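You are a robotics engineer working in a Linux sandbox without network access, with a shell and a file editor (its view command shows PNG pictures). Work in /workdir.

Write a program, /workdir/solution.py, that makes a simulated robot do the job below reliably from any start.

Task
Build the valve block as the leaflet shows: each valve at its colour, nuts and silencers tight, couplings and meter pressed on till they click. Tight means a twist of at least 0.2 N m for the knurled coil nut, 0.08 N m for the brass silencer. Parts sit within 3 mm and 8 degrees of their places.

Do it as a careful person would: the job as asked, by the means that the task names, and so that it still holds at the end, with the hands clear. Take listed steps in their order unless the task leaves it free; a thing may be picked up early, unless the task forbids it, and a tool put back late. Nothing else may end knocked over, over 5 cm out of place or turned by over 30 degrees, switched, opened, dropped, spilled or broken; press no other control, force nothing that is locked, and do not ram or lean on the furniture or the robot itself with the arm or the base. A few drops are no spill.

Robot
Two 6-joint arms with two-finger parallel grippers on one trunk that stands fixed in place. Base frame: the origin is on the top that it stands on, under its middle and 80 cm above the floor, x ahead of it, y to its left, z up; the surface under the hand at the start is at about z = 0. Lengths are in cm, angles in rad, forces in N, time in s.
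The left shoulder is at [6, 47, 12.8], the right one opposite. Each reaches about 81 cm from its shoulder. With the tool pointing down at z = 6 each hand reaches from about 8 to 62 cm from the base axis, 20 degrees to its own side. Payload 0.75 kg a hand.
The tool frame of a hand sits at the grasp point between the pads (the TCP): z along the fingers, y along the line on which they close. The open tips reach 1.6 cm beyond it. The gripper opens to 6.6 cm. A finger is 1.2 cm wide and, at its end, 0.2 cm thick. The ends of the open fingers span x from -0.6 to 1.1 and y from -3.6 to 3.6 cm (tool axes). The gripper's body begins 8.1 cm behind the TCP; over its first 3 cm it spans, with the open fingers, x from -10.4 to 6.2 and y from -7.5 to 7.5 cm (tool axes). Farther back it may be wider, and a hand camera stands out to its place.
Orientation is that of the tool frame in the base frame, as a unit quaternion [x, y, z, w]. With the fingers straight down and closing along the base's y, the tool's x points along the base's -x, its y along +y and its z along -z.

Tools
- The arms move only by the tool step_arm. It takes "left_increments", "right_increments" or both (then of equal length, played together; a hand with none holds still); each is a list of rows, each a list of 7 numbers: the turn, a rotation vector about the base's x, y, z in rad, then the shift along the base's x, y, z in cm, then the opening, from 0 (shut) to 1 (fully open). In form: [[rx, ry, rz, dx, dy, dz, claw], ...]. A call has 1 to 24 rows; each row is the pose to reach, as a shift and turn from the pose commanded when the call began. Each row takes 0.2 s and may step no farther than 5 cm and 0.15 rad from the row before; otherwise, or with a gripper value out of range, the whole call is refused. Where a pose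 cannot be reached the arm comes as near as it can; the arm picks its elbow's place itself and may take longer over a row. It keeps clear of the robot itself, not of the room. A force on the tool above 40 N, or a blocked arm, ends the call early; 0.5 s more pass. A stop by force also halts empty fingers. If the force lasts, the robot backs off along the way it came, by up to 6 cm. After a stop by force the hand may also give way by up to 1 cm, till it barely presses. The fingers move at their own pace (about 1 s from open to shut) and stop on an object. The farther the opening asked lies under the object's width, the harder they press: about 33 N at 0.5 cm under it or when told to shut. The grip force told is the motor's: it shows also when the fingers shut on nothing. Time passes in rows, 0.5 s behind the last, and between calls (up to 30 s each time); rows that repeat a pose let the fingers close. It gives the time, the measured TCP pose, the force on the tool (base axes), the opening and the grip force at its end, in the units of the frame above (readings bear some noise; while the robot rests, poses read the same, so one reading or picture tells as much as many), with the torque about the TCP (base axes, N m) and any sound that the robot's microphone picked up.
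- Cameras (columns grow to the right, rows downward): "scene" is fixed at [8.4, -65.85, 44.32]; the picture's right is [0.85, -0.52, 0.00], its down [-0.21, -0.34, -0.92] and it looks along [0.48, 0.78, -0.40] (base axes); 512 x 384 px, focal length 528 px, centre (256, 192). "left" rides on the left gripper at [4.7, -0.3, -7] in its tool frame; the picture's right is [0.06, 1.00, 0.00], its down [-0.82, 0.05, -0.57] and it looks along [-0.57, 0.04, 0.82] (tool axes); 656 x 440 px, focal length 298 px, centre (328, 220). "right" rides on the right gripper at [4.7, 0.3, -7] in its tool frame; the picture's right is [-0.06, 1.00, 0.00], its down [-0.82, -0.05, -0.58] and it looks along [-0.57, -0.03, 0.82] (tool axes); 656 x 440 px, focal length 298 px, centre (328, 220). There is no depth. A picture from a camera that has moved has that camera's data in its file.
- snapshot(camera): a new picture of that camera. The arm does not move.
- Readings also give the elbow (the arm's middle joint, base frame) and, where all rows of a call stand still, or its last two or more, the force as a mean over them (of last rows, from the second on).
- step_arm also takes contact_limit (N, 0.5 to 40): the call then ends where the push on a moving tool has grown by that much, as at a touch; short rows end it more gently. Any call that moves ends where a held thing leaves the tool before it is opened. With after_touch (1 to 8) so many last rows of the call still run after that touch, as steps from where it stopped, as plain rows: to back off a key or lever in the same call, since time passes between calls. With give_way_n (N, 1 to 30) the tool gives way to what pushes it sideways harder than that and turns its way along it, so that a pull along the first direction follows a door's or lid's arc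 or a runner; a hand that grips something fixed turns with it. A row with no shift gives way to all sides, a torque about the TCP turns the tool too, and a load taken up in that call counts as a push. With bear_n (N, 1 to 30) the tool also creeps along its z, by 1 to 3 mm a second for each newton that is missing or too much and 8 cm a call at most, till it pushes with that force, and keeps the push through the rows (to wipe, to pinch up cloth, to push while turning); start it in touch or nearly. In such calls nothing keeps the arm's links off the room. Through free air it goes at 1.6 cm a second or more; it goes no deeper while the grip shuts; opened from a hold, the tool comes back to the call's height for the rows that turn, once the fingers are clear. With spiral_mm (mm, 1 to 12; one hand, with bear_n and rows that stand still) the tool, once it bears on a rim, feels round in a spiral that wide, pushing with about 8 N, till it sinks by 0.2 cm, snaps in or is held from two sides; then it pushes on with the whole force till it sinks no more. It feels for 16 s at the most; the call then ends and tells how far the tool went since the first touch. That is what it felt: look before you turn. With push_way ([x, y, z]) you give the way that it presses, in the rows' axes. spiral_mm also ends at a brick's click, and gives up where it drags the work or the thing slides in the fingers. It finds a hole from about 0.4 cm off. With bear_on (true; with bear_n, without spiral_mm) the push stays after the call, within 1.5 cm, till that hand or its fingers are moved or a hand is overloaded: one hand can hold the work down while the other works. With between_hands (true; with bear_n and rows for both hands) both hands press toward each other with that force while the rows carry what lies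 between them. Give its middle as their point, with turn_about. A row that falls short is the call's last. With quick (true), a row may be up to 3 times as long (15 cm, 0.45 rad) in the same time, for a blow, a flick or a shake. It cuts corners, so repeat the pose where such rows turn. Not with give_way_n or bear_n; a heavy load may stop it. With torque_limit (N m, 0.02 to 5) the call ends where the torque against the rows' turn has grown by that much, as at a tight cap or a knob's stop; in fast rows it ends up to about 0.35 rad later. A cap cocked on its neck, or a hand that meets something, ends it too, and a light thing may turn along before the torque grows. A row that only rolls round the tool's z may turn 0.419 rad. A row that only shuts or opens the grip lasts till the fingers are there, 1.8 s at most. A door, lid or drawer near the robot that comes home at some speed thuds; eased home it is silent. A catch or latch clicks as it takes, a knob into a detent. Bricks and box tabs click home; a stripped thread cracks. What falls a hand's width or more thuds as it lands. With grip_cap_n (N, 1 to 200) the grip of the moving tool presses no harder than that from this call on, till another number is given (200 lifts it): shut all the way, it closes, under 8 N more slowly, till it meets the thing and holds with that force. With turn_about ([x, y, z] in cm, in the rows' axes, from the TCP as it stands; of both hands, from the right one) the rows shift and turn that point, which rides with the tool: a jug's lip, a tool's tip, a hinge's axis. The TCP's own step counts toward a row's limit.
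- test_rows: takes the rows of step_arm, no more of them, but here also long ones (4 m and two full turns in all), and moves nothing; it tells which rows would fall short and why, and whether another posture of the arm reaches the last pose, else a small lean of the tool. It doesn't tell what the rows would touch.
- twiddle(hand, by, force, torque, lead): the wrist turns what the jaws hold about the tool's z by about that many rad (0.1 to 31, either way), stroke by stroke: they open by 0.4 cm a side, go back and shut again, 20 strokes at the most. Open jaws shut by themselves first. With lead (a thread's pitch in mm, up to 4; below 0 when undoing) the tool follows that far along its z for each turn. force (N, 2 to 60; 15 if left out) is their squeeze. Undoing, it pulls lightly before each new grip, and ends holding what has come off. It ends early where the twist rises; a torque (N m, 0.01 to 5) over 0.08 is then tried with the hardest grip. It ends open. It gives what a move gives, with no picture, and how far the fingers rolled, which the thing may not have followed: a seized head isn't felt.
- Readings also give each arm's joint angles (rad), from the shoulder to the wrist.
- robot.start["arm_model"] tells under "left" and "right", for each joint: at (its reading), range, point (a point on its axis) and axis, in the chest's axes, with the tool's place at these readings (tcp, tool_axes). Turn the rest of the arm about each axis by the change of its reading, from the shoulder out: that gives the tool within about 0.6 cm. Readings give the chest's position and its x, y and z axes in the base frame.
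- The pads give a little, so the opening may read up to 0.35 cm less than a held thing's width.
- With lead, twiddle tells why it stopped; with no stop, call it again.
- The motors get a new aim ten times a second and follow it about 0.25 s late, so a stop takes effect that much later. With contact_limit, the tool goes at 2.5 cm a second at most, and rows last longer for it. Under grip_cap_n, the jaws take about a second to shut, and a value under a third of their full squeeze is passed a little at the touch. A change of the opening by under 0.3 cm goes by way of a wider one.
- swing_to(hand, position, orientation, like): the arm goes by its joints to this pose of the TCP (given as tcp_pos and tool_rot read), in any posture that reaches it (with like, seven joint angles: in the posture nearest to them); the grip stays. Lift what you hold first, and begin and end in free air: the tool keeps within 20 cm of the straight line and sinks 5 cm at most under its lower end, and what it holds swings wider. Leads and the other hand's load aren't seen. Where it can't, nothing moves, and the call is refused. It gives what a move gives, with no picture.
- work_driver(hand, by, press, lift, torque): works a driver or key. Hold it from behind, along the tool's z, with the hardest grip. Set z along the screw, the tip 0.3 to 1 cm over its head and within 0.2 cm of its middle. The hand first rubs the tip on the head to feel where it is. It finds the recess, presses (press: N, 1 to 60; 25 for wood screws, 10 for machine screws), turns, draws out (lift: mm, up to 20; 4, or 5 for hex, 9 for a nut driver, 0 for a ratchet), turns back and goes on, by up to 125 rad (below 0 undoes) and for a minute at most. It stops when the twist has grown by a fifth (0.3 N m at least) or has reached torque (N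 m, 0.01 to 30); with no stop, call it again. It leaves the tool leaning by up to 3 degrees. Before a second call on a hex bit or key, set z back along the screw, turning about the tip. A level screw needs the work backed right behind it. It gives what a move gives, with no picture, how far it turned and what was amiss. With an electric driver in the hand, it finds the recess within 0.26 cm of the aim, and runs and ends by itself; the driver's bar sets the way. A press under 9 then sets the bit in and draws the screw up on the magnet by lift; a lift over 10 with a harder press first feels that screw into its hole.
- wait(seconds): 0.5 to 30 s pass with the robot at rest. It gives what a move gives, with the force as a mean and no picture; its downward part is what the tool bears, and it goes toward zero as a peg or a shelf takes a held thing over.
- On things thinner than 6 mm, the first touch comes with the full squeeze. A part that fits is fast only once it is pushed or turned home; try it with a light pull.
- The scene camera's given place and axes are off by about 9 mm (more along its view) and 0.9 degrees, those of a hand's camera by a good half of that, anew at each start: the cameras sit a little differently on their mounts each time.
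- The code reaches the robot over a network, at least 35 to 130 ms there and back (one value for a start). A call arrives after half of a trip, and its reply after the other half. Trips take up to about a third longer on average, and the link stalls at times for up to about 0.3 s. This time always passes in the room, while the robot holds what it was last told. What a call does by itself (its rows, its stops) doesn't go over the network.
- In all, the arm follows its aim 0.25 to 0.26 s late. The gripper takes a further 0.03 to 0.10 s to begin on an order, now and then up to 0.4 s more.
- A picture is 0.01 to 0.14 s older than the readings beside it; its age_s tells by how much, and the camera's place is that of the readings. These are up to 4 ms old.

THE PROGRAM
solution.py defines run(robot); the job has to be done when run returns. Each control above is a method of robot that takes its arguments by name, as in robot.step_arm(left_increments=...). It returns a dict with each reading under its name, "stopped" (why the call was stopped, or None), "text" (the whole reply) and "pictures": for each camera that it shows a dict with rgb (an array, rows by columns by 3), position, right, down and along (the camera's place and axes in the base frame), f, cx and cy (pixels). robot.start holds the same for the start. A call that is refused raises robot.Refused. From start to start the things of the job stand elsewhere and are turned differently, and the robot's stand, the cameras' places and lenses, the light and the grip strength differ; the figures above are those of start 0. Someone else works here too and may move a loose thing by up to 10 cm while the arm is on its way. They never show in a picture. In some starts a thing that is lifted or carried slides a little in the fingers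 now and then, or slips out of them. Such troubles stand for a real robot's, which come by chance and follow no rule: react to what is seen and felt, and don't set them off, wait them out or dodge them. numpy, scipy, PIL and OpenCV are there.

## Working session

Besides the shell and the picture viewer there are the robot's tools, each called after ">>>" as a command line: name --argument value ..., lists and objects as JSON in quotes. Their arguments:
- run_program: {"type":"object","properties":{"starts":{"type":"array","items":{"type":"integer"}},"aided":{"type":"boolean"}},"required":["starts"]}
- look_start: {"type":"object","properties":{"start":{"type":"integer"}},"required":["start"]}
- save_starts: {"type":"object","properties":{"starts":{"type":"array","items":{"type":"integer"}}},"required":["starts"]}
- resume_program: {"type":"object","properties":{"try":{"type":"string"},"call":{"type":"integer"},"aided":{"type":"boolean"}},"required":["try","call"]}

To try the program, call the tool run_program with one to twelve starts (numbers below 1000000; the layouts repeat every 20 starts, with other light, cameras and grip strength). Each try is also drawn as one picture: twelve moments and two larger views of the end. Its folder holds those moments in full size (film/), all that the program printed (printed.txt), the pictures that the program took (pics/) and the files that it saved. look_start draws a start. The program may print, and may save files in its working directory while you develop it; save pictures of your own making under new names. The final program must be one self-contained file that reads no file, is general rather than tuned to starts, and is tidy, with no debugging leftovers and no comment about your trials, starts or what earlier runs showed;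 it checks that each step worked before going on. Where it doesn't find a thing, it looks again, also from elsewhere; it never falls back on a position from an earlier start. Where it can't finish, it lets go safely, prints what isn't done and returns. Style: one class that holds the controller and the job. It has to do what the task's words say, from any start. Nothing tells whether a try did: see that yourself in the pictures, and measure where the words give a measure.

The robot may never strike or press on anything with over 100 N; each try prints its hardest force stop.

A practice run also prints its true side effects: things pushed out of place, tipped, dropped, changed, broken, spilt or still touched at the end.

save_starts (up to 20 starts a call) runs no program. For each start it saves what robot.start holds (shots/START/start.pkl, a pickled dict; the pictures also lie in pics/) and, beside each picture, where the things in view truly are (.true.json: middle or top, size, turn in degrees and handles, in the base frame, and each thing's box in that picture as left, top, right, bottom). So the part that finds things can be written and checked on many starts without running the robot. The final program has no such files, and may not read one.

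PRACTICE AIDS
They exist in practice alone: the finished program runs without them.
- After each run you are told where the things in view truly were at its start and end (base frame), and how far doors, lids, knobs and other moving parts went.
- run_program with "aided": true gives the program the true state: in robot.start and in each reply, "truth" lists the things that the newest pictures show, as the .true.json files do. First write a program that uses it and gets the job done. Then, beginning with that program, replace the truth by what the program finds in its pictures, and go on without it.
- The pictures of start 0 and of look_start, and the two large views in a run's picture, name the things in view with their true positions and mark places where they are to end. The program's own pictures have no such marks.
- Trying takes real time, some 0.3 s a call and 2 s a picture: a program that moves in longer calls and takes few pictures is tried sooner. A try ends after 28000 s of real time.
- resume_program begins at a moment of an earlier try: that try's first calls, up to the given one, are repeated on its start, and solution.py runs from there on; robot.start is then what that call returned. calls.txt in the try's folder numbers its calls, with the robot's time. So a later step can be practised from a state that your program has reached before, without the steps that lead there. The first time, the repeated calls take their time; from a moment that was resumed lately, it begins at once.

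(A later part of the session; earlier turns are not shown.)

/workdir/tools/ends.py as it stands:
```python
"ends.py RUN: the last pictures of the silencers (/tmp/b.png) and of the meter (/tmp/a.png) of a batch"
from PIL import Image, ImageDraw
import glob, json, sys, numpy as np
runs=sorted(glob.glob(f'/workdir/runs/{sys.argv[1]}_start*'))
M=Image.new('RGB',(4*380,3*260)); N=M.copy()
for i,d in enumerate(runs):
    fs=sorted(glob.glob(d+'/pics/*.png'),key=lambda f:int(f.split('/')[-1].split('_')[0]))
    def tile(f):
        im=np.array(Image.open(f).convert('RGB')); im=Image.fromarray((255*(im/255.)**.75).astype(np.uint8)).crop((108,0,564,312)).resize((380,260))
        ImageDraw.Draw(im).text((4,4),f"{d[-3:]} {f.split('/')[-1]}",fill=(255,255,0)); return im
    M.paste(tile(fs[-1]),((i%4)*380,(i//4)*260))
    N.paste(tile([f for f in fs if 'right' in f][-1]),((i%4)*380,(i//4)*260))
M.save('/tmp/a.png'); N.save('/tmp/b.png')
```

View /tmp/b.png

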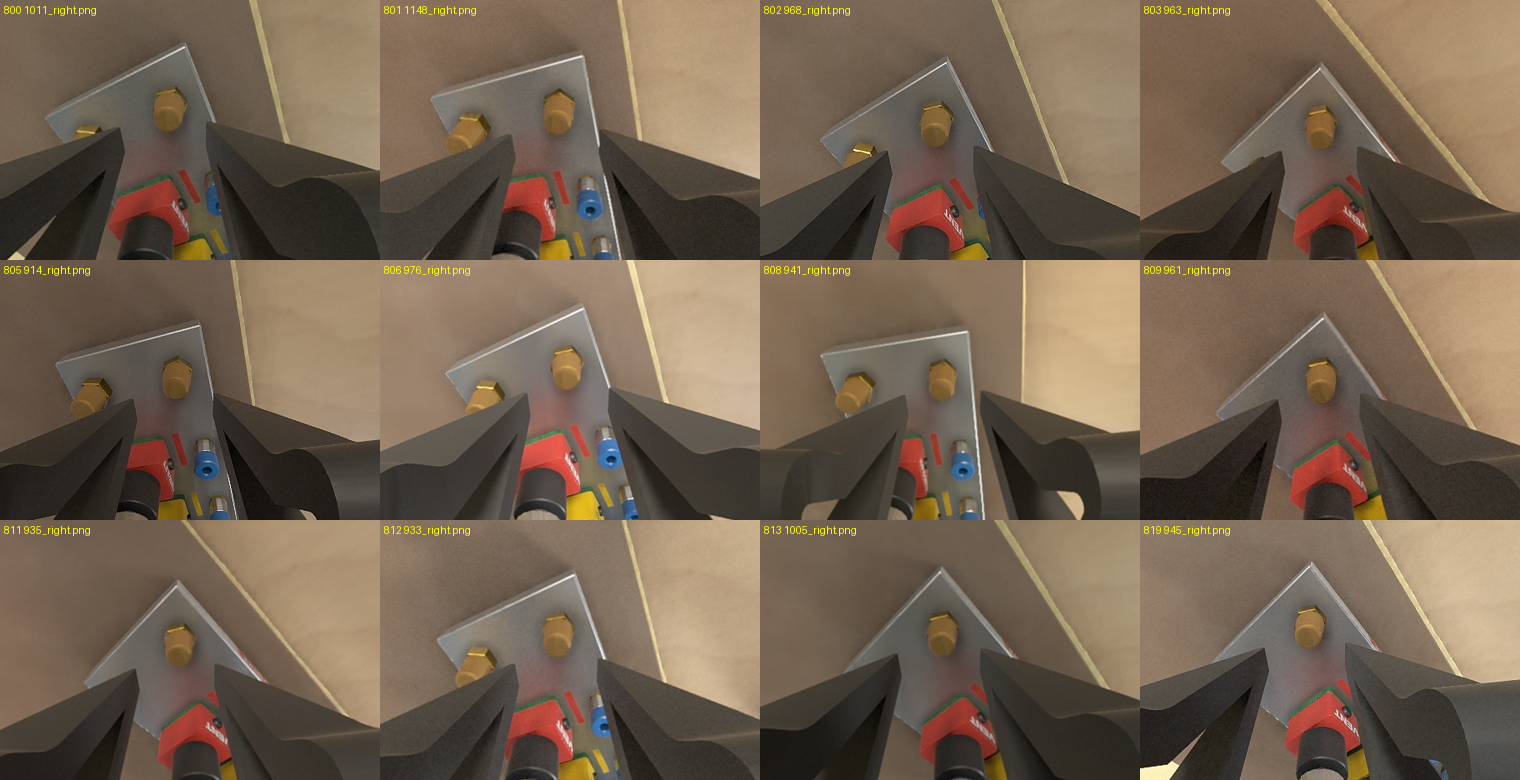

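>>> run_program --starts '[915,916,901,906,904,907,910,914,917,918,935,936]'

```text
start 915: the program ran to its end; ended at 1403 s after 956 calls; force stops 0; side effects: none; picture: runs/029_start915/film.png
truly, at the start (base frame, cm): valve gasket middle [47.1, 31.0, 3.3], turned -90.0 degrees; blue valve middle [26.3, 24.3, 3.6], turned -173.0 degrees; solenoid coil middle [52.4, 19.9, 2.7], turned 126.0 degrees; valve gasket middle [47.1, 24.5, 3.3], turned -90.0 degrees; yellow valve middle [38.8, 39.0, 2.7], turned -49.0 degrees; solenoid coil middle [27.9, -17.3, 3.6], turned 179.0 degrees; valve gasket middle [47.1, 18.0, 3.3], turned -90.0 degrees; red valve middle [29.9, 33.4, 3.6], turned -21.0 degrees; solenoid coil middle [51.7, 9.6, 3.2], turned 16.0 degrees; knurled coil nut middle [51.3, -11.2, 2.5], turned -22.0 degrees; outlet coupling middle [36.7, -11.6, 3.6], turned -92.0 degrees; knurled coil nut middle [44.7, -13.8, 3.0], turned -74.0 degrees; outlet coupling middle [40.0, -17.3, 3.6], turned -90.0 degrees; knurled coil nut middle [46.5, -21.5, 3.0], turned -90.0 degrees; outlet coupling middle [40.0, -22.1, 3.6], turned -90.0 degrees; brass silencer middle [34.8, -15.9, 3.8], turned -179.0 degrees
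truly, at the end (base frame, cm): blue valve middle [34.4, 10.9, 6.4], turned -93.0 degrees; solenoid coil middle [34.4, 11.0, 9.0], turned 146.0 degrees; yellow valve middle [34.1, 5.0, 6.4], turned -93.0 degrees; solenoid coil middle [33.9, -1.0, 9.0], turned 165.0 degrees; red valve middle [33.8, -1.1, 6.4], turned -94.0 degrees; solenoid coil middle [34.1, 5.0, 9.0], turned 15.0 degrees; knurled coil nut middle [34.1, 4.9, 11.0], turned 23.0 degrees; outlet coupling middle [29.8, 11.1, 6.2], turned -146.0 degrees; knurled coil nut middle [34.4, 10.9, 11.0], turned -80.0 degrees; outlet coupling middle [29.5, 5.2, 6.1], turned -100.0 degrees; knurled coil nut middle [33.8, -1.1, 11.0], turned -125.0 degrees; outlet coupling middle [29.2, -0.8, 6.1], turned -116.0 degrees; brass silencer middle [29.4, -6.7, 6.0], turned 175.0 degrees; brass silencer middle [34.6, -6.9, 6.0], turned 176.0 degrees; pressure meter middle [33.2, 16.8, 6.4], turned -93.0 degrees; egg middle [29.8, 40.8, 3.4], turned -167.0 degrees
gasket fitted
gasket fitted
gasket fitted
blue valve fitted
red valve fitted
yellow valve fitted
coil fitted
coil fitted
coil fitted
nut fitted
nut fitted
nut fitted
coupling fitted
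coupling fitted
coupling fitted
silencer fitted
silencer fitted
meter: it is no longer where it was seen
meter fitted
The valve block is built.

start 916: the program ran to its end; ended at 1450 s after 1013 calls; force stops 0; side effects: none; picture: runs/029_start916/film.png
truly, at the start (base frame, cm): valve gasket middle [47.1, 26.0, 3.3], turned -90.0 degrees; blue valve middle [26.4, 22.3, 3.6], turned 98.0 degrees; solenoid coil middle [56.7, 12.5, 2.7], turned 102.0 degrees; valve gasket middle [47.1, 19.5, 3.3], turned -90.0 degrees; yellow valve middle [40.1, 25.5, 3.6], turned -90.0 degrees; solenoid coil middle [41.1, 11.3, 3.6], turned 16.0 degrees; valve gasket middle [47.1, 13.0, 3.3], turned -90.0 degrees; red valve middle [32.6, 25.5, 3.6], turned -90.0 degrees; solenoid coil middle [25.7, 10.9, 3.6], turned 76.0 degrees; knurled coil nut middle [48.6, -9.6, 3.0], turned -139.0 degrees; outlet coupling middle [42.4, -18.5, 3.6], turned -16.0 degrees; knurled coil nut middle [48.7, -14.4, 3.0], turned 0.0 degrees; outlet coupling middle [37.0, -20.8, 3.6], turned 58.0 degrees; knurled coil nut middle [44.4, -27.9, 3.0], turned -150.0 degrees; outlet coupling middle [40.0, -27.1, 3.6], turned -90.0 degrees; brass silencer middle [28.2, -17.6, 3.8], turned -24.0 degrees
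truly, at the end (base frame, cm): valve gasket middle [34.3, 6.5, 4.8], turned -90.0 degrees; blue valve middle [34.3, 6.5, 6.4], turned -90.0 degrees; solenoid coil middle [34.3, 0.5, 9.0], turned 138.0 degrees; valve gasket middle [34.3, 0.5, 4.8], turned -89.0 degrees; yellow valve middle [34.4, 0.5, 6.4], turned -91.0 degrees; solenoid coil middle [34.3, -5.5, 9.0], turned -19.0 degrees; valve gasket middle [34.3, -5.5, 4.8], turned -90.0 degrees; red valve middle [34.3, -5.5, 6.4], turned -90.0 degrees; solenoid coil middle [34.2, 6.5, 9.0], turned 54.0 degrees; knurled coil nut middle [34.2, 6.5, 11.0], turned -169.0 degrees; outlet coupling middle [29.7, 0.5, 6.1], turned -25.0 degrees; knurled coil nut middle [34.3, 0.5, 11.0], turned -4.0 degrees; outlet coupling middle [29.6, 6.5, 6.1], turned 46.0 degrees; knurled coil nut middle [34.3, -5.5, 11.0], turned 169.0 degrees; outlet coupling middle [29.7, -5.5, 6.1], turned -110.0 degrees; brass silencer middle [30.2, -11.3, 6.0], turned -32.0 degrees
gasket fitted
gasket fitted
gasket fitted
blue valve fitted
red valve fitted
yellow valve fitted
coil fitted
coil fitted
coil fitted
nut fitted
nut fitted
nut: it isn't between the fingers
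nut fitted
coupling fitted
coupling fitted
coupling fitted
silencer fitted
silencer fitted
meter fitted
The valve block is built.

start 901: the program ran to its end; ended at 1383 s after 944 calls; force stops 0; side effects: none; picture: runs/029_start901/film.png
truly, at the start (base frame, cm): valve gasket middle [47.1, 26.0, 3.3], turned -90.0 degrees; blue valve middle [30.2, 20.0, 3.6], turned -13.0 degrees; solenoid coil middle [46.3, 31.9, 2.7], turned 71.0 degrees; valve gasket middle [47.1, 19.5, 3.3], turned -90.0 degrees; yellow valve middle [39.2, 29.0, 3.6], turned 69.0 degrees; solenoid coil middle [44.8, -12.6, 3.6], turned -20.0 degrees; valve gasket middle [47.1, 13.0, 3.3], turned -90.0 degrees; red valve middle [30.8, 26.8, 3.6], turned -73.0 degrees; solenoid coil middle [55.5, -2.3, 2.7], turned -121.0 degrees; knurled coil nut middle [52.4, -14.4, 2.1], turned 1.0 degrees; outlet coupling middle [37.0, -16.4, 3.6], turned 144.0 degrees; knurled coil nut middle [46.5, -20.5, 3.0], turned -90.0 degrees; outlet coupling middle [40.0, -22.3, 3.6], turned -90.0 degrees; knurled coil nut middle [53.1, -25.9, 2.1], turned 65.0 degrees; outlet coupling middle [42.7, -26.8, 3.6], turned -113.0 degrees; brass silencer middle [34.7, -20.7, 3.8], turned -59.0 degrees
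truly, at the end (base frame, cm): valve gasket middle [34.6, 5.7, 4.8], turned -91.0 degrees; blue valve middle [34.6, 5.8, 6.4], turned -92.0 degrees; solenoid coil middle [34.5, 5.8, 9.0], turned 81.0 degrees; valve gasket middle [34.5, -0.2, 4.8], turned -92.0 degrees; yellow valve middle [34.4, -0.2, 6.4], turned -92.0 degrees; solenoid coil middle [34.3, -6.2, 9.0], turned -32.0 degrees; valve gasket middle [34.3, -6.2, 4.8], turned -91.0 degrees; red valve middle [34.3, -6.2, 6.4], turned -91.0 degrees; solenoid coil middle [34.4, -0.2, 9.0], turned -150.0 degrees; knurled coil nut middle [34.5, 5.8, 11.0], turned -18.0 degrees; outlet coupling middle [29.9, 5.9, 6.1], turned 69.0 degrees; knurled coil nut middle [34.3, -6.2, 11.0], turned -128.0 degrees; outlet coupling middle [29.8, -0.1, 6.2], turned -115.0 degrees; knurled coil nut middle [34.4, -0.2, 11.0], turned 19.0 degrees; outlet coupling middle [29.7, -6.1, 6.1], turned -132.0 degrees; brass silencer middle [30.0, -11.9, 6.0], turned -81.0 degrees
gasket fitted
gasket fitted
gasket fitted
blue valve fitted
red valve fitted
yellow valve fitted
coil fitted
coil fitted
coil fitted
nut fitted
nut fitted
nut fitted
coupling fitted
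coupling fitted
coupling fitted
silencer fitted
silencer fitted
meter fitted
The valve block is built.

start 906: the program ran to its end; ended at 371 s after 227 calls; force stops 0; side effects: none; picture: runs/029_start906/film.png
truly, at the start (base frame, cm): valve gasket middle [47.1, 16.0, 3.3], turned -90.0 degrees; blue valve middle [32.2, 9.7, 3.6], turned -49.0 degrees; solenoid coil middle [49.0, -24.7, 3.6], turned -103.0 degrees; valve gasket middle [47.1, 9.5, 3.3], turned -90.0 degrees; yellow valve middle [43.6, 21.6, 3.2], turned -27.0 degrees; solenoid coil middle [54.7, 8.3, 2.7], turned 80.0 degrees; valve gasket middle [47.1, 3.0, 3.3], turned -90.0 degrees; red valve middle [34.2, 19.3, 3.6], turned 88.0 degrees; solenoid coil middle [25.8, -38.8, 3.6], turned -150.0 degrees; knurled coil nut middle [54.8, -22.8, 2.1], turned 136.0 degrees; outlet coupling middle [42.8, -22.5, 3.6], turned 69.0 degrees; knurled coil nut middle [51.7, -33.0, 2.3], turned -5.0 degrees; outlet coupling middle [37.5, -28.0, 3.6], turned -60.0 degrees; knurled coil nut middle [52.2, -38.7, 2.1], turned -81.0 degrees; outlet coupling middle [40.0, -37.1, 3.6], turned -90.0 degrees; brass silencer middle [32.5, -29.5, 3.8], turned -90.0 degrees
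truly, at the end (base frame, cm): blue valve middle [32.2, 9.7, 3.6], turned -49.0 degrees; solenoid coil middle [49.0, -24.7, 3.6], turned -103.0 degrees; valve gasket middle [47.1, 9.5, 3.3], turned -90.0 degrees; yellow valve middle [43.6, 21.6, 3.2], turned -27.0 degrees; solenoid coil middle [54.7, 8.3, 2.7], turned 80.0 degrees; valve gasket middle [16.1, -0.8, 0.3], turned -88.0 degrees; red valve middle [34.2, 19.3, 3.6], turned 88.0 degrees; solenoid coil middle [25.8, -38.8, 3.6], turned -150.0 degrees; knurled coil nut middle [54.8, -22.8, 2.1], turned 136.0 degrees; outlet coupling middle [42.8, -22.5, 3.6], turned 69.0 degrees; knurled coil nut middle [51.7, -33.0, 2.3], turned -5.0 degrees; outlet coupling middle [37.5, -28.0, 3.6], turned -60.0 degrees; knurled coil nut middle [52.2, -38.7, 2.1], turned -81.0 degrees; outlet coupling middle [40.0, -37.1, 3.6], turned -90.0 degrees; brass silencer middle [32.5, -29.5, 3.8], turned -90.0 degrees; brass silencer middle [31.7, -38.1, 3.8], turned 22.0 degrees
gasket: the fingers didn't get hold of it
gasket: the fingers didn't get hold of it
gasket: the fingers didn't get hold of it
gasket: it isn't between the fingers
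gasket: it isn't between the fingers
gasket: the fingers didn't get hold of it
gasket: it isn't between the fingers
gasket: the fingers didn't get hold of it
gasket: it isn't between the fingers
gasket: the fingers didn't get hold of it
Not done: gasket, gasket, gasket, blue valve, red valve, yellow valve, coil, coil, coil, nut, nut, nut, coupling, coupling, coupling, silencer, silencer, meter

start 904: the program ran to its end; ended at 1355 s after 965 calls; force stops 0; side effects: none; picture: runs/029_start904/film.png
truly, at the start (base frame, cm): valve gasket middle [47.1, 16.0, 3.3], turned -90.0 degrees; blue valve middle [31.7, 9.5, 3.6], turned -123.0 degrees; solenoid coil middle [55.4, -19.6, 2.7], turned -60.0 degrees; valve gasket middle [47.1, 9.5, 3.3], turned -90.0 degrees; yellow valve middle [41.0, 20.8, 3.4], turned -9.0 degrees; solenoid coil middle [54.2, 11.9, 2.7], turned -140.0 degrees; valve gasket middle [47.1, 3.0, 3.3], turned -90.0 degrees; red valve middle [25.1, 14.8, 3.6], turned 117.0 degrees; solenoid coil middle [52.7, -31.0, 2.7], turned -177.0 degrees; knurled coil nut middle [48.3, -24.8, 3.0], turned -177.0 degrees; outlet coupling middle [41.1, -25.9, 3.6], turned 87.0 degrees; knurled coil nut middle [46.5, -30.5, 3.0], turned -90.0 degrees; outlet coupling middle [38.1, -30.8, 3.6], turned -148.0 degrees; knurled coil nut middle [48.1, -38.0, 3.0], turned -172.0 degrees; outlet coupling middle [40.0, -37.1, 3.6], turned -90.0 degrees; brass silencer middle [26.8, -33.6, 3.8], turned 126.0 degrees
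truly, at the end (base frame, cm): valve gasket middle [34.0, -10.1, 4.8], turned -93.0 degrees; blue valve middle [34.3, -4.1, 6.4], turned -94.0 degrees; solenoid coil middle [33.5, -16.2, 9.0], turned -87.0 degrees; valve gasket middle [33.6, -16.1, 4.8], turned -94.0 degrees; yellow valve middle [33.9, -10.1, 6.4], turned -93.0 degrees; solenoid coil middle [33.8, -10.2, 9.0], turned -155.0 degrees; valve gasket middle [34.3, -4.1, 4.8], turned -93.0 degrees; red valve middle [33.5, -16.1, 6.4], turned -93.0 degrees; solenoid coil middle [34.2, -4.1, 9.0], turned 172.0 degrees; knurled coil nut middle [33.9, -10.1, 11.0], turned 145.0 degrees; outlet coupling middle [29.3, -9.9, 6.2], turned 68.0 degrees; knurled coil nut middle [33.5, -16.1, 11.0], turned -131.0 degrees; outlet coupling middle [29.0, -15.9, 6.1], turned -162.0 degrees; knurled coil nut middle [34.2, -4.1, 11.0], turned 143.0 degrees; outlet coupling middle [29.7, -3.9, 6.1], turned -123.0 degrees; brass silencer middle [34.3, -22.0, 6.0], turned 101.0 degrees
gasket fitted
gasket: it isn't home
gasket: the fingers didn't get hold of it
gasket fitted
gasket fitted
blue valve fitted
red valve fitted
yellow valve fitted
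coil fitted
coil fitted
coil fitted
nut fitted
nut fitted
nut fitted
coupling fitted
coupling fitted
coupling fitted
silencer fitted
silencer fitted
meter fitted
The valve block is built.

start 907: the program ran to its end; ended at 1296 s after 907 calls; force stops 0; side effects: none; picture: runs/029_start907/film.png
truly, at the start (base frame, cm): valve gasket middle [47.1, 21.0, 3.3], turned -90.0 degrees; blue valve middle [26.2, 12.4, 3.6], turned 173.0 degrees; solenoid coil middle [42.2, -3.9, 3.6], turned -27.0 degrees; valve gasket middle [47.1, 14.5, 3.3], turned -90.0 degrees; yellow valve middle [38.5, 26.3, 3.2], turned -99.0 degrees; solenoid coil middle [56.1, 12.8, 2.7], turned 37.0 degrees; valve gasket middle [47.1, 8.0, 3.3], turned -90.0 degrees; red valve middle [30.6, 22.2, 3.6], turned 2.0 degrees; solenoid coil middle [40.0, -25.1, 3.6], turned -33.0 degrees; knurled coil nut middle [49.2, -21.2, 3.0], turned -131.0 degrees; outlet coupling middle [41.7, -18.6, 3.6], turned 31.0 degrees; knurled coil nut middle [54.2, -26.1, 2.1], turned -132.0 degrees; outlet coupling middle [44.4, -24.4, 3.6], turned -155.0 degrees; knurled coil nut middle [48.2, -33.9, 3.0], turned -59.0 degrees; outlet coupling middle [37.4, -33.3, 3.6], turned -84.0 degrees; brass silencer middle [30.0, -23.6, 3.8], turned 147.0 degrees
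truly, at the end (base frame, cm): valve gasket middle [34.2, -0.3, 4.8], turned -94.0 degrees; blue valve middle [34.2, -0.3, 6.4], turned -94.0 degrees; solenoid coil middle [33.7, -6.3, 9.0], turned -79.0 degrees; valve gasket middle [33.8, -6.3, 4.8], turned -94.0 degrees; yellow valve middle [33.7, -6.3, 6.4], turned -94.0 degrees; solenoid coil middle [34.1, -0.3, 9.0], turned 60.0 degrees; valve gasket middle [33.4, -12.3, 4.8], turned -93.0 degrees; red valve middle [33.4, -12.3, 6.4], turned -94.0 degrees; solenoid coil middle [33.3, -12.3, 9.0], turned -51.0 degrees; knurled coil nut middle [34.1, -0.3, 11.0], turned -155.0 degrees; outlet coupling middle [29.1, -6.0, 6.1], turned 16.0 degrees; knurled coil nut middle [33.7, -6.3, 11.0], turned -170.0 degrees; outlet coupling middle [28.8, -12.0, 6.1], turned -154.0 degrees; knurled coil nut middle [33.4, -12.3, 11.0], turned -96.0 degrees; outlet coupling middle [29.5, 0.0, 6.1], turned -104.0 degrees; brass silencer middle [28.9, -17.8, 6.0], turned 130.0 degrees
gasket fitted
gasket: it isn't between the fingers
gasket fitted
gasket fitted
blue valve fitted
red valve fitted
yellow valve fitted
coil fitted
coil fitted
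coil fitted
nut fitted
nut fitted
nut fitted
coupling fitted
coupling fitted
coupling fitted
silencer fitted
silencer fitted
meter fitted
The valve block is built.

start 910: the program ran to its end; ended at 1399 s after 994 calls; force stops 0; side effects: none; picture: runs/029_start910/film.png
truly, at the start (base frame, cm): valve gasket middle [47.1, 16.0, 3.3], turned -90.0 degrees; blue valve middle [27.9, 8.5, 3.6], turned 160.0 degrees; solenoid coil middle [52.1, -2.5, 2.7], turned -149.0 degrees; valve gasket middle [47.1, 9.5, 3.3], turned -90.0 degrees; yellow valve middle [37.9, 22.8, 2.7], turned 28.0 degrees; solenoid coil middle [55.1, -28.1, 2.7], turned -93.0 degrees; valve gasket middle [47.1, 3.0, 3.3], turned -90.0 degrees; red valve middle [29.9, 17.2, 3.6], turned -146.0 degrees; solenoid coil middle [25.5, -0.4, 3.6], turned -107.0 degrees; knurled coil nut middle [52.4, -16.2, 2.7], turned -95.0 degrees; outlet coupling middle [41.8, -21.6, 3.6], turned 38.0 degrees; knurled coil nut middle [52.0, -23.7, 2.7], turned 94.0 degrees; outlet coupling middle [42.0, -32.5, 3.6], turned -14.0 degrees; knurled coil nut middle [54.1, -35.4, 2.1], turned 149.0 degrees; outlet coupling middle [40.0, -37.1, 3.6], turned -90.0 degrees; brass silencer middle [36.1, -30.7, 3.8], turned -30.0 degrees
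truly, at the end (base frame, cm): valve gasket middle [34.4, -9.9, 4.8], turned -89.0 degrees; blue valve middle [34.4, -3.9, 6.4], turned -91.0 degrees; solenoid coil middle [34.3, -9.9, 9.0], turned -168.0 degrees; valve gasket middle [34.3, -15.9, 4.8], turned -90.0 degrees; yellow valve middle [34.3, -9.9, 6.4], turned -91.0 degrees; solenoid coil middle [34.3, -15.9, 9.0], turned -107.0 degrees; valve gasket middle [34.4, -3.8, 4.8], turned -90.0 degrees; red valve middle [34.3, -15.9, 6.4], turned -91.0 degrees; solenoid coil middle [34.4, -3.9, 9.0], turned -123.0 degrees; knurled coil nut middle [34.3, -9.9, 11.0], turned -103.0 degrees; outlet coupling middle [29.7, -9.8, 6.1], turned 22.0 degrees; knurled coil nut middle [34.3, -15.9, 11.0], turned 143.0 degrees; outlet coupling middle [29.7, -15.8, 6.1], turned -24.0 degrees; knurled coil nut middle [34.4, -3.9, 11.0], turned 115.0 degrees; brass silencer middle [30.1, -21.6, 6.0], turned -43.0 degrees; brass silencer middle [35.3, -21.7, 6.0], turned 14.0 degrees
gasket fitted
gasket fitted
gasket fitted
blue valve fitted
red valve fitted
yellow valve fitted
coil fitted
coil fitted
coil fitted
nut fitted
nut fitted
nut fitted
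coupling fitted
coupling fitted
coupling fitted
silencer fitted
silencer fitted
meter fitted
The valve block is built.

start 914: the program ran to its end; ended at 1302 s after 887 calls; force stops 0; side effects: none; picture: runs/029_start914/film.png
truly, at the start (base frame, cm): valve gasket middle [37.0, 21.0, 3.3], turned -90.0 degrees; blue valve middle [15.3, 16.2, 3.6], turned -35.0 degrees; solenoid coil middle [42.0, -7.7, 2.7], turned 75.0 degrees; valve gasket middle [37.0, 14.5, 3.3], turned -90.0 degrees; yellow valve middle [30.8, 26.4, 3.3], turned -116.0 degrees; solenoid coil middle [25.9, -33.5, 3.6], turned 116.0 degrees; valve gasket middle [37.0, 8.0, 3.3], turned -90.0 degrees; red valve middle [27.4, 19.4, 3.6], turned -18.0 degrees; solenoid coil middle [36.6, -7.2, 3.6], turned 174.0 degrees; knurled coil nut middle [36.5, -19.5, 3.0], turned -90.0 degrees; outlet coupling middle [31.6, -20.8, 3.6], turned -135.0 degrees; knurled coil nut middle [36.5, -25.5, 3.0], turned -90.0 degrees; outlet coupling middle [32.4, -25.8, 3.6], turned 158.0 degrees; knurled coil nut middle [41.8, -30.2, 2.1], turned -23.0 degrees; outlet coupling middle [30.0, -32.1, 3.6], turned -90.0 degrees; brass silencer middle [17.1, -26.7, 3.8], turned 156.0 degrees
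truly, at the end (base frame, cm): valve gasket middle [24.7, 0.5, 4.8], turned -92.0 degrees; blue valve middle [24.7, 0.5, 6.4], turned -92.0 degrees; solenoid coil middle [24.4, -5.6, 9.0], turned 59.0 degrees; valve gasket middle [24.5, -5.5, 4.8], turned -91.0 degrees; yellow valve middle [24.5, -5.6, 6.4], turned -92.0 degrees; solenoid coil middle [24.6, 0.4, 9.0], turned 96.0 degrees; valve gasket middle [24.3, -11.5, 4.8], turned -91.0 degrees; red valve middle [24.3, -11.5, 6.4], turned -92.0 degrees; solenoid coil middle [24.3, -11.5, 9.0], turned 159.0 degrees; knurled coil nut middle [24.4, -5.5, 11.0], turned -126.0 degrees; outlet coupling middle [19.9, -5.4, 6.1], turned -159.0 degrees; knurled coil nut middle [24.6, 0.5, 11.0], turned -128.0 degrees; outlet coupling middle [19.7, -11.4, 6.1], turned 156.0 degrees; knurled coil nut middle [24.3, -11.5, 11.0], turned -49.0 degrees; outlet coupling middle [20.0, 0.6, 6.1], turned -112.0 degrees; brass silencer middle [20.0, -17.2, 6.0], turned 146.0 degrees
gasket fitted
gasket fitted
gasket fitted
blue valve fitted
red valve fitted
yellow valve fitted
coil fitted
coil fitted
coil fitted
nut fitted
nut fitted
nut fitted
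coupling fitted
coupling fitted
coupling fitted
silencer fitted
silencer fitted
meter fitted
The valve block is built.

start 917: the program ran to its end; ended at 1328 s after 943 calls; force stops 0; side effects: none; picture: runs/029_start917/film.png
truly, at the start (base frame, cm): valve gasket middle [47.1, 16.0, 3.3], turned -90.0 degrees; blue valve middle [34.8, 8.4, 3.6], turned -180.0 degrees; solenoid coil middle [55.7, -1.1, 2.7], turned 167.0 degrees; valve gasket middle [47.1, 9.5, 3.3], turned -90.0 degrees; yellow valve middle [40.5, 20.7, 3.4], turned -22.0 degrees; solenoid coil middle [44.8, -5.4, 3.6], turned -97.0 degrees; valve gasket middle [47.1, 3.0, 3.3], turned -90.0 degrees; red valve middle [27.7, 12.4, 3.6], turned 48.0 degrees; solenoid coil middle [52.5, -31.8, 2.7], turned -81.0 degrees; knurled coil nut middle [44.6, -19.0, 3.0], turned -55.0 degrees; outlet coupling middle [36.5, -28.6, 3.6], turned -94.0 degrees; knurled coil nut middle [46.7, -31.6, 3.0], turned -91.0 degrees; outlet coupling middle [42.6, -30.7, 3.6], turned -40.0 degrees; knurled coil nut middle [46.5, -36.5, 3.0], turned -90.0 degrees; outlet coupling middle [37.1, -37.8, 3.6], turned 109.0 degrees; brass silencer middle [28.2, -28.6, 3.8], turned 60.0 degrees
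truly, at the end (base frame, cm): valve gasket middle [34.0, -10.9, 4.8], turned -92.0 degrees; blue valve middle [34.1, -5.0, 6.4], turned -91.0 degrees; solenoid coil middle [34.0, -11.0, 9.0], turned 132.0 degrees; valve gasket middle [34.0, -17.0, 4.8], turned -91.0 degrees; yellow valve middle [34.0, -10.9, 6.4], turned -91.0 degrees; solenoid coil middle [33.9, -17.0, 9.0], turned -109.0 degrees; valve gasket middle [34.1, -5.0, 4.8], turned -90.0 degrees; red valve middle [33.9, -17.0, 6.4], turned -91.0 degrees; solenoid coil middle [34.1, -5.0, 9.0], turned -97.0 degrees; knurled coil nut middle [34.0, -11.0, 11.0], turned -95.0 degrees; outlet coupling middle [29.3, -16.9, 6.1], turned -113.0 degrees; knurled coil nut middle [33.9, -17.0, 11.0], turned -120.0 degrees; outlet coupling middle [29.4, -10.9, 6.1], turned -57.0 degrees; knurled coil nut middle [34.1, -5.0, 11.0], turned -129.0 degrees; outlet coupling middle [29.4, -4.9, 6.1], turned 98.0 degrees; brass silencer middle [29.7, -22.7, 6.0], turned 59.0 degrees
gasket fitted
gasket fitted
gasket: it isn't home
gasket fitted
blue valve fitted
red valve fitted
yellow valve fitted
coil fitted
coil fitted
coil fitted
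nut fitted
nut fitted
nut fitted
coupling fitted
coupling fitted
coupling fitted
silencer fitted
silencer fitted
meter fitted
The valve block is built.

start 918: the program ran to its end; ended at 1420 s after 992 calls; force stops 0; side effects: none; picture: runs/029_start918/film.png
truly, at the start (base frame, cm): valve gasket middle [47.1, 31.0, 3.3], turned -90.0 degrees; blue valve middle [30.0, 23.6, 3.6], turned 177.0 degrees; solenoid coil middle [55.9, -0.7, 2.7], turned 89.0 degrees; valve gasket middle [47.1, 24.5, 3.3], turned -90.0 degrees; yellow valve middle [40.1, 30.5, 3.6], turned -90.0 degrees; solenoid coil middle [56.7, -7.4, 2.7], turned -106.0 degrees; valve gasket middle [47.1, 18.0, 3.3], turned -90.0 degrees; red valve middle [29.6, 28.8, 3.6], turned -94.0 degrees; solenoid coil middle [56.1, -23.8, 2.7], turned 133.0 degrees; knurled coil nut middle [52.8, -12.8, 2.1], turned 175.0 degrees; outlet coupling middle [44.7, -11.7, 3.6], turned -77.0 degrees; knurled coil nut middle [46.5, -15.5, 3.0], turned -90.0 degrees; outlet coupling middle [41.7, -15.1, 3.6], turned -49.0 degrees; knurled coil nut middle [50.0, -20.5, 3.0], turned 3.0 degrees; outlet coupling middle [40.0, -22.1, 3.6], turned -90.0 degrees; brass silencer middle [34.5, -16.5, 3.8], turned -112.0 degrees
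truly, at the end (base frame, cm): valve gasket middle [33.8, 10.7, 4.8], turned -94.0 degrees; blue valve middle [33.8, 10.8, 6.4], turned -94.0 degrees; solenoid coil middle [33.7, 10.7, 9.0], turned 114.0 degrees; valve gasket middle [33.4, 4.8, 4.8], turned -94.0 degrees; yellow valve middle [33.4, 4.8, 6.4], turned -95.0 degrees; solenoid coil middle [33.3, 4.8, 9.0], turned -109.0 degrees; valve gasket middle [33.1, -1.2, 4.8], turned -94.0 degrees; red valve middle [33.1, -1.2, 6.4], turned -93.0 degrees; solenoid coil middle [33.0, -1.2, 9.0], turned 116.0 degrees; knurled coil nut middle [33.4, 4.8, 11.0], turned 154.0 degrees; outlet coupling middle [29.1, 11.0, 6.1], turned -98.0 degrees; knurled coil nut middle [33.7, 10.7, 11.0], turned -49.0 degrees; outlet coupling middle [28.8, 5.0, 6.1], turned -70.0 degrees; knurled coil nut middle [33.0, -1.2, 11.0], turned -36.0 degrees; outlet coupling middle [28.4, -1.0, 6.1], turned -110.0 degrees; brass silencer middle [28.6, -6.8, 6.0], turned -136.0 degrees
gasket fitted
gasket fitted
gasket fitted
blue valve fitted
red valve fitted
yellow valve fitted
coil fitted
coil fitted
coil fitted
nut fitted
nut fitted
nut fitted
coupling fitted
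coupling fitted
coupling fitted
silencer fitted
silencer fitted
meter fitted
The valve block is built.

start 935: the program ran to its end; ended at 1546 s after 1053 calls; force stops 0; side effects: none; picture: runs/029_start935/film.png
truly, at the start (base frame, cm): valve gasket middle [47.1, 31.0, 3.3], turned -90.0 degrees; blue valve middle [26.3, 24.3, 3.6], turned -173.0 degrees; solenoid coil middle [52.4, 19.9, 2.7], turned 126.0 degrees; valve gasket middle [47.1, 24.5, 3.3], turned -90.0 degrees; yellow valve middle [38.8, 39.0, 2.7], turned -49.0 degrees; solenoid coil middle [27.9, -17.3, 3.6], turned 179.0 degrees; valve gasket middle [47.1, 18.0, 3.3], turned -90.0 degrees; red valve middle [29.9, 33.4, 3.6], turned -21.0 degrees; solenoid coil middle [51.7, 9.6, 3.2], turned 16.0 degrees; knurled coil nut middle [51.3, -11.2, 2.5], turned -22.0 degrees; outlet coupling middle [36.7, -11.6, 3.6], turned -92.0 degrees; knurled coil nut middle [44.7, -13.8, 3.0], turned -74.0 degrees; outlet coupling middle [40.0, -17.3, 3.6], turned -90.0 degrees; knurled coil nut middle [46.5, -21.5, 3.0], turned -90.0 degrees; outlet coupling middle [40.0, -22.1, 3.6], turned -90.0 degrees; brass silencer middle [34.8, -15.9, 3.8], turned -179.0 degrees
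truly, at the end (base frame, cm): blue valve middle [34.1, 11.4, 6.4], turned -91.0 degrees; solenoid coil middle [34.0, 11.5, 9.0], turned 135.0 degrees; yellow valve middle [34.0, 5.5, 6.4], turned -92.0 degrees; solenoid coil middle [33.9, 5.5, 9.0], turned 22.0 degrees; knurled coil nut middle [33.9, 5.4, 11.0], turned 15.0 degrees; outlet coupling middle [29.5, 11.5, 6.1], turned -156.0 degrees; knurled coil nut middle [34.0, 11.4, 11.0], turned -99.0 degrees; outlet coupling middle [29.3, 5.5, 6.1], turned -113.0 degrees; knurled coil nut middle [33.8, -0.6, 11.0], turned -130.0 degrees; outlet coupling middle [29.2, -0.5, 6.1], turned -112.0 degrees; brass silencer middle [29.6, -6.3, 6.0], turned 164.0 degrees; brass silencer middle [34.8, -6.4, 6.0], turned 137.0 degrees; pressure meter middle [32.7, 17.3, 6.4], turned -91.0 degrees; egg middle [29.8, 41.0, 3.4], turned -167.0 degrees; brown mushroom middle [44.6, -41.2, 2.4], turned -90.0 degrees; small brown mushroom middle [35.5, 56.0, 2.0], turned 42.0 degrees
gasket fitted
gasket: it isn't home
gasket: it is stuck on its peg
gasket fitted
gasket fitted
blue valve fitted
red valve fitted
yellow valve fitted
coil fitted
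coil fitted
coil fitted
nut fitted
nut fitted
nut fitted
coupling fitted
coupling fitted
coupling fitted
silencer fitted
silencer fitted
meter fitted
The valve block is built.

start 936: the program ran to its end; ended at 1514 s after 1068 calls; force stops 0; side effects: none; picture: runs/029_start936/film.png
truly, at the start (base frame, cm): valve gasket middle [47.0, 26.0, 3.3], turned -90.0 degrees; blue valve middle [26.4, 22.3, 3.6], turned 98.0 degrees; solenoid coil middle [56.7, 12.5, 2.7], turned 102.0 degrees; valve gasket middle [47.0, 19.5, 3.3], turned -90.0 degrees; yellow valve middle [40.0, 25.5, 3.6], turned -90.0 degrees; solenoid coil middle [41.1, 11.3, 3.6], turned 16.0 degrees; valve gasket middle [47.0, 13.0, 3.3], turned -90.0 degrees; red valve middle [32.6, 25.5, 3.6], turned -90.0 degrees; solenoid coil middle [25.7, 10.9, 3.6], turned 76.0 degrees; knurled coil nut middle [48.6, -9.6, 3.0], turned -139.0 degrees; outlet coupling middle [42.4, -18.5, 3.6], turned -16.0 degrees; knurled coil nut middle [48.7, -14.4, 3.0], turned 0.0 degrees; outlet coupling middle [37.0, -20.8, 3.6], turned 58.0 degrees; knurled coil nut middle [44.4, -27.9, 3.0], turned -149.0 degrees; outlet coupling middle [40.0, -27.1, 3.6], turned -90.0 degrees; brass silencer middle [28.2, -17.6, 3.8], turned -24.0 degrees
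truly, at the end (base frame, cm): valve gasket middle [32.9, 6.7, 4.8], turned -90.0 degrees; blue valve middle [32.8, 6.7, 6.4], turned -89.0 degrees; solenoid coil middle [32.9, 0.7, 9.0], turned 125.0 degrees; yellow valve middle [33.0, 0.7, 6.4], turned -89.0 degrees; solenoid coil middle [33.0, -5.3, 9.0], turned -15.0 degrees; valve gasket middle [33.1, -5.2, 4.8], turned -89.0 degrees; red valve middle [33.0, -5.3, 6.4], turned -89.0 degrees; solenoid coil middle [32.8, 6.7, 9.0], turned 96.0 degrees; knurled coil nut middle [32.8, 6.7, 11.0], turned -148.0 degrees; outlet coupling middle [28.3, 0.7, 6.1], turned -40.0 degrees; knurled coil nut middle [32.9, 0.7, 11.0], turned -11.0 degrees; outlet coupling middle [28.2, 6.7, 6.1], turned 27.0 degrees; knurled coil nut middle [33.0, -5.3, 11.0], turned 176.0 degrees; outlet coupling middle [28.4, -5.3, 6.1], turned -107.0 degrees; brass silencer middle [29.0, -11.1, 6.0], turned -47.0 degrees; brass silencer middle [34.2, -11.0, 6.0], turned 44.0 degrees
gasket fitted
gasket: it isn't between the fingers
gasket: something is in the fingers' way
gasket: something is in the fingers' way
gasket fitted
gasket fitted
blue valve fitted
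red valve fitted
yellow valve fitted
coil: it slipped out of the fingers
coil fitted
coil fitted
coil fitted
nut fitted
nut fitted
nut fitted
coupling fitted
coupling fitted
coupling fitted
silencer fitted
silencer fitted
meter: it slipped out of the fingers
meter fitted
The valve block is built.
```

```bash
cd /workdir; python tools/ends.py 029; cp /tmp/a.png /tmp/c.png; python tools/pc.py 029_start906 44 170 6 0.45 100,0,560,330; awk '{printf "%s:%s%s ", $1,$2,($4=="snapshot"?"*":"")}' runs/029_start906/calls.txt | cut -c400-1500
```

```text
34
:71.3 51:71.4* 52:73.4 53:74.3 54:75.7 55:76.7 56:76.7* 57:77.9 58:79.7 59:83.8 60:83.9* 61:85.8 62:86.8 63:87.8 64:89.0 65:90.3 66:92.5 67:96.8 68:100.6 69:100.7* 70:102.1 71:103.0 72:104.4 73:104.5* 74:105.9 75:107.3 76:109.0 77:111.2 78:112.6 79:112.6* 80:114.0 81:115.0 82:116.3 83:117.3 84:117.4* 85:118.8 86:120.6 87:122.0 88:124.1 89:125.5 90:125.6* 91:127.0 92:128.4 93:129.4 94:130.3 95:131.3 96:131.4* 97:132.8 98:134.5 99:136.3 100:138.5 101:144.1 102:146.8 103:146.9* 104:146.9* 105:152.8 106:155.6 107:155.6* 108:161.3 109:164.1 110:164.1* 111:164.2* 112:169.8 113:172.5 114:173.7 115:175.1 116:175.1* 117:176.6 118:178.8 119:179.7 120:179.7* 121:185.4 122:188.2 123:188.2* 124:188.3* 125:194.1 126:196.8 127:196.9* 128:202.4 129:205.2 130:206.4 131:207.6 132:208.5 133:209.5 134:210.5 135:210.5* 136:210.6* 137:212.6 138:214.8 139:216.2 140:216.2* 141:216.3* 142:222.0 143:224.8 144:224.9* 145:226.5 146:227.9 147:227.9* 148:229.3 149:231.1 150:232.9 151:235.1 152:240.8 153:243.5 154:243.6* 155:243.7* 156:249.4 157:252.2 158:252.2* 159:257.9 160:260.6 161:260.7* 162:260.8* 163:266.4 1
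```

View /tmp/a.png

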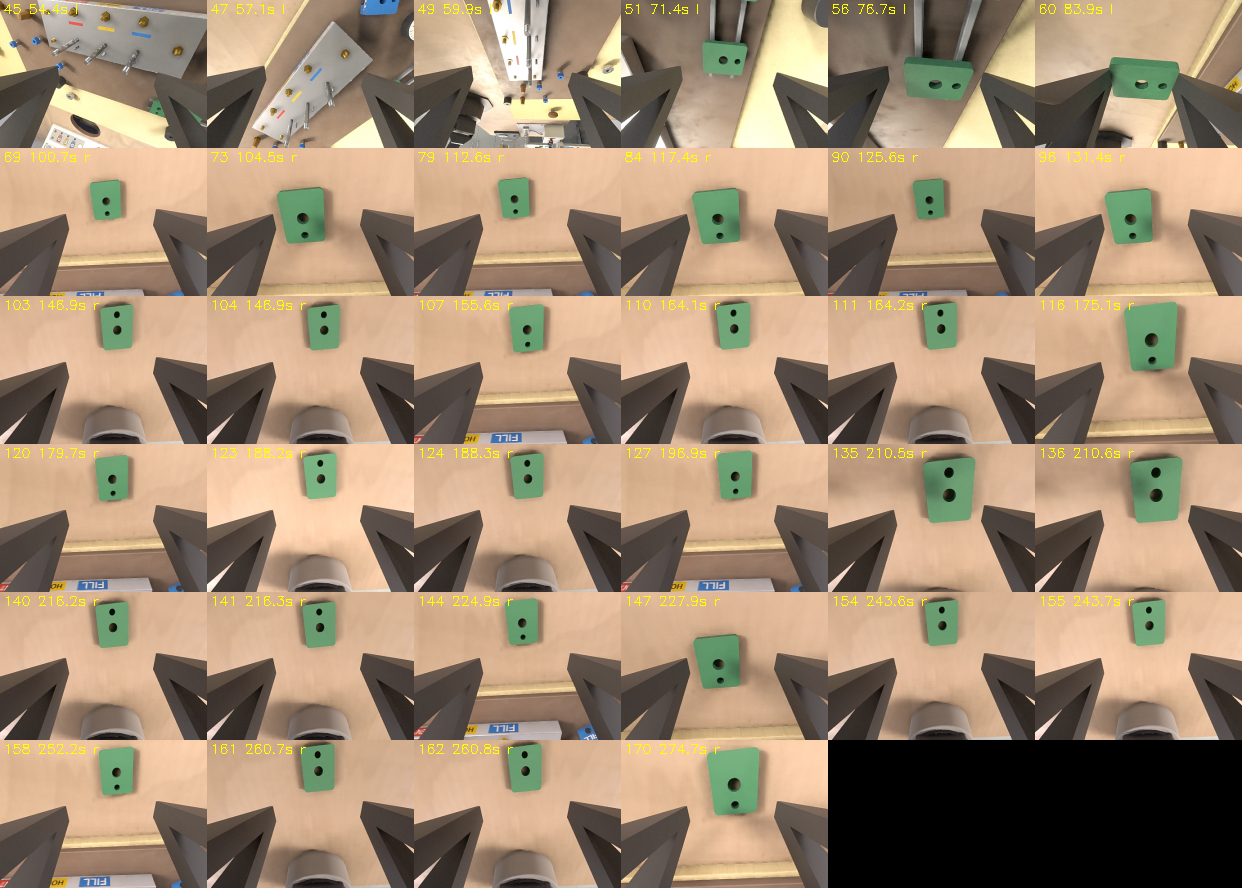

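View /tmp/c.png

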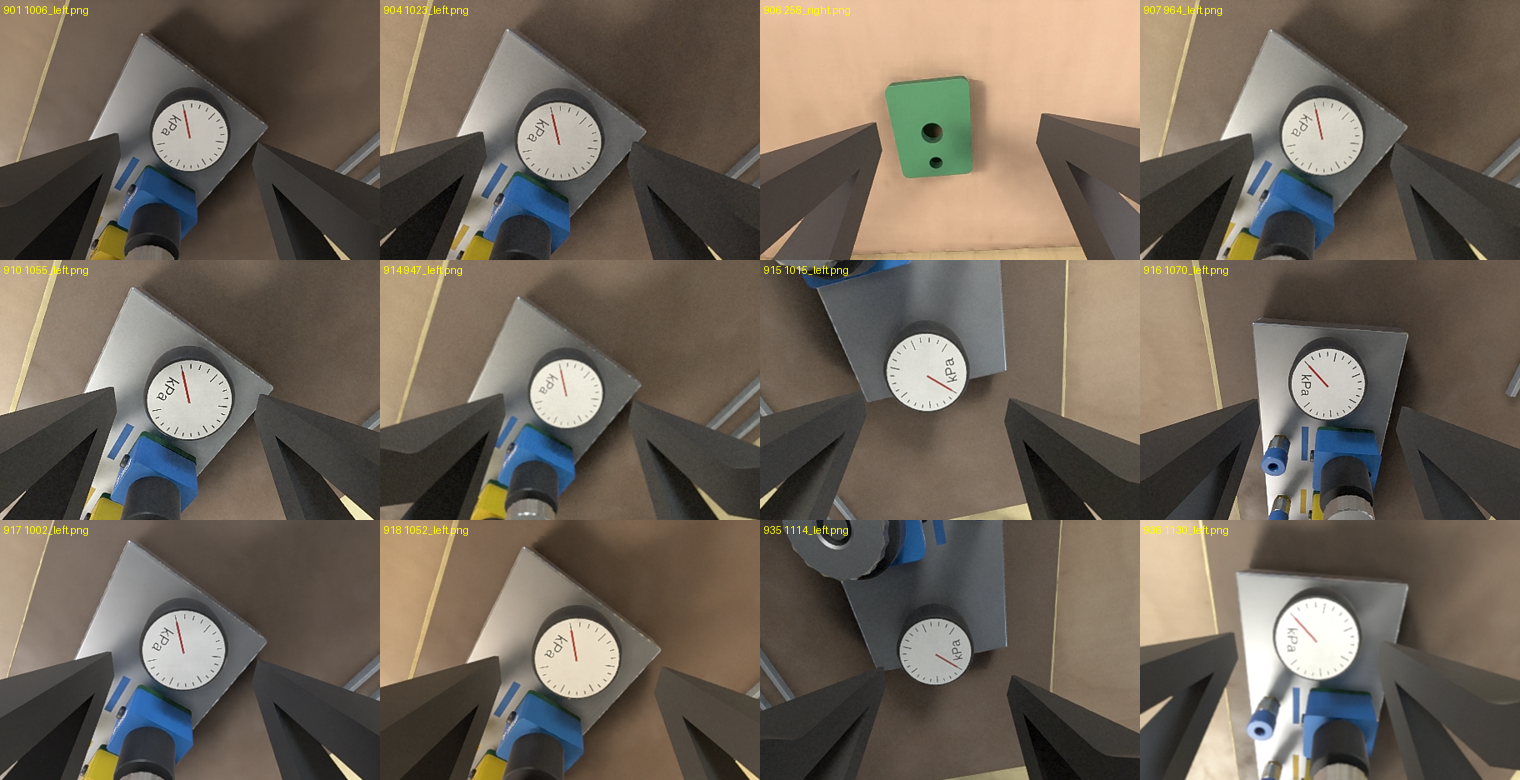

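```bash
cd /workdir && cmp solution.py dev/final_v11.py && echo same; wc -l solution.py; python -c "import ast;ast.parse(open('solution.py').read());print('ok')"; grep -nE "open\(|truth|imwrite|np\.save|pickle|STOP_AT|start [0-9]|trial" solution.py | head; ls runs | tail -15
```

```text
same
1847 solution.py
ok
028_start812
028_start813
028_start819
029_start901
029_start904
029_start906
029_start907
029_start910
029_start914
029_start915
029_start916
029_start917
029_start918
029_start935
029_start936
```

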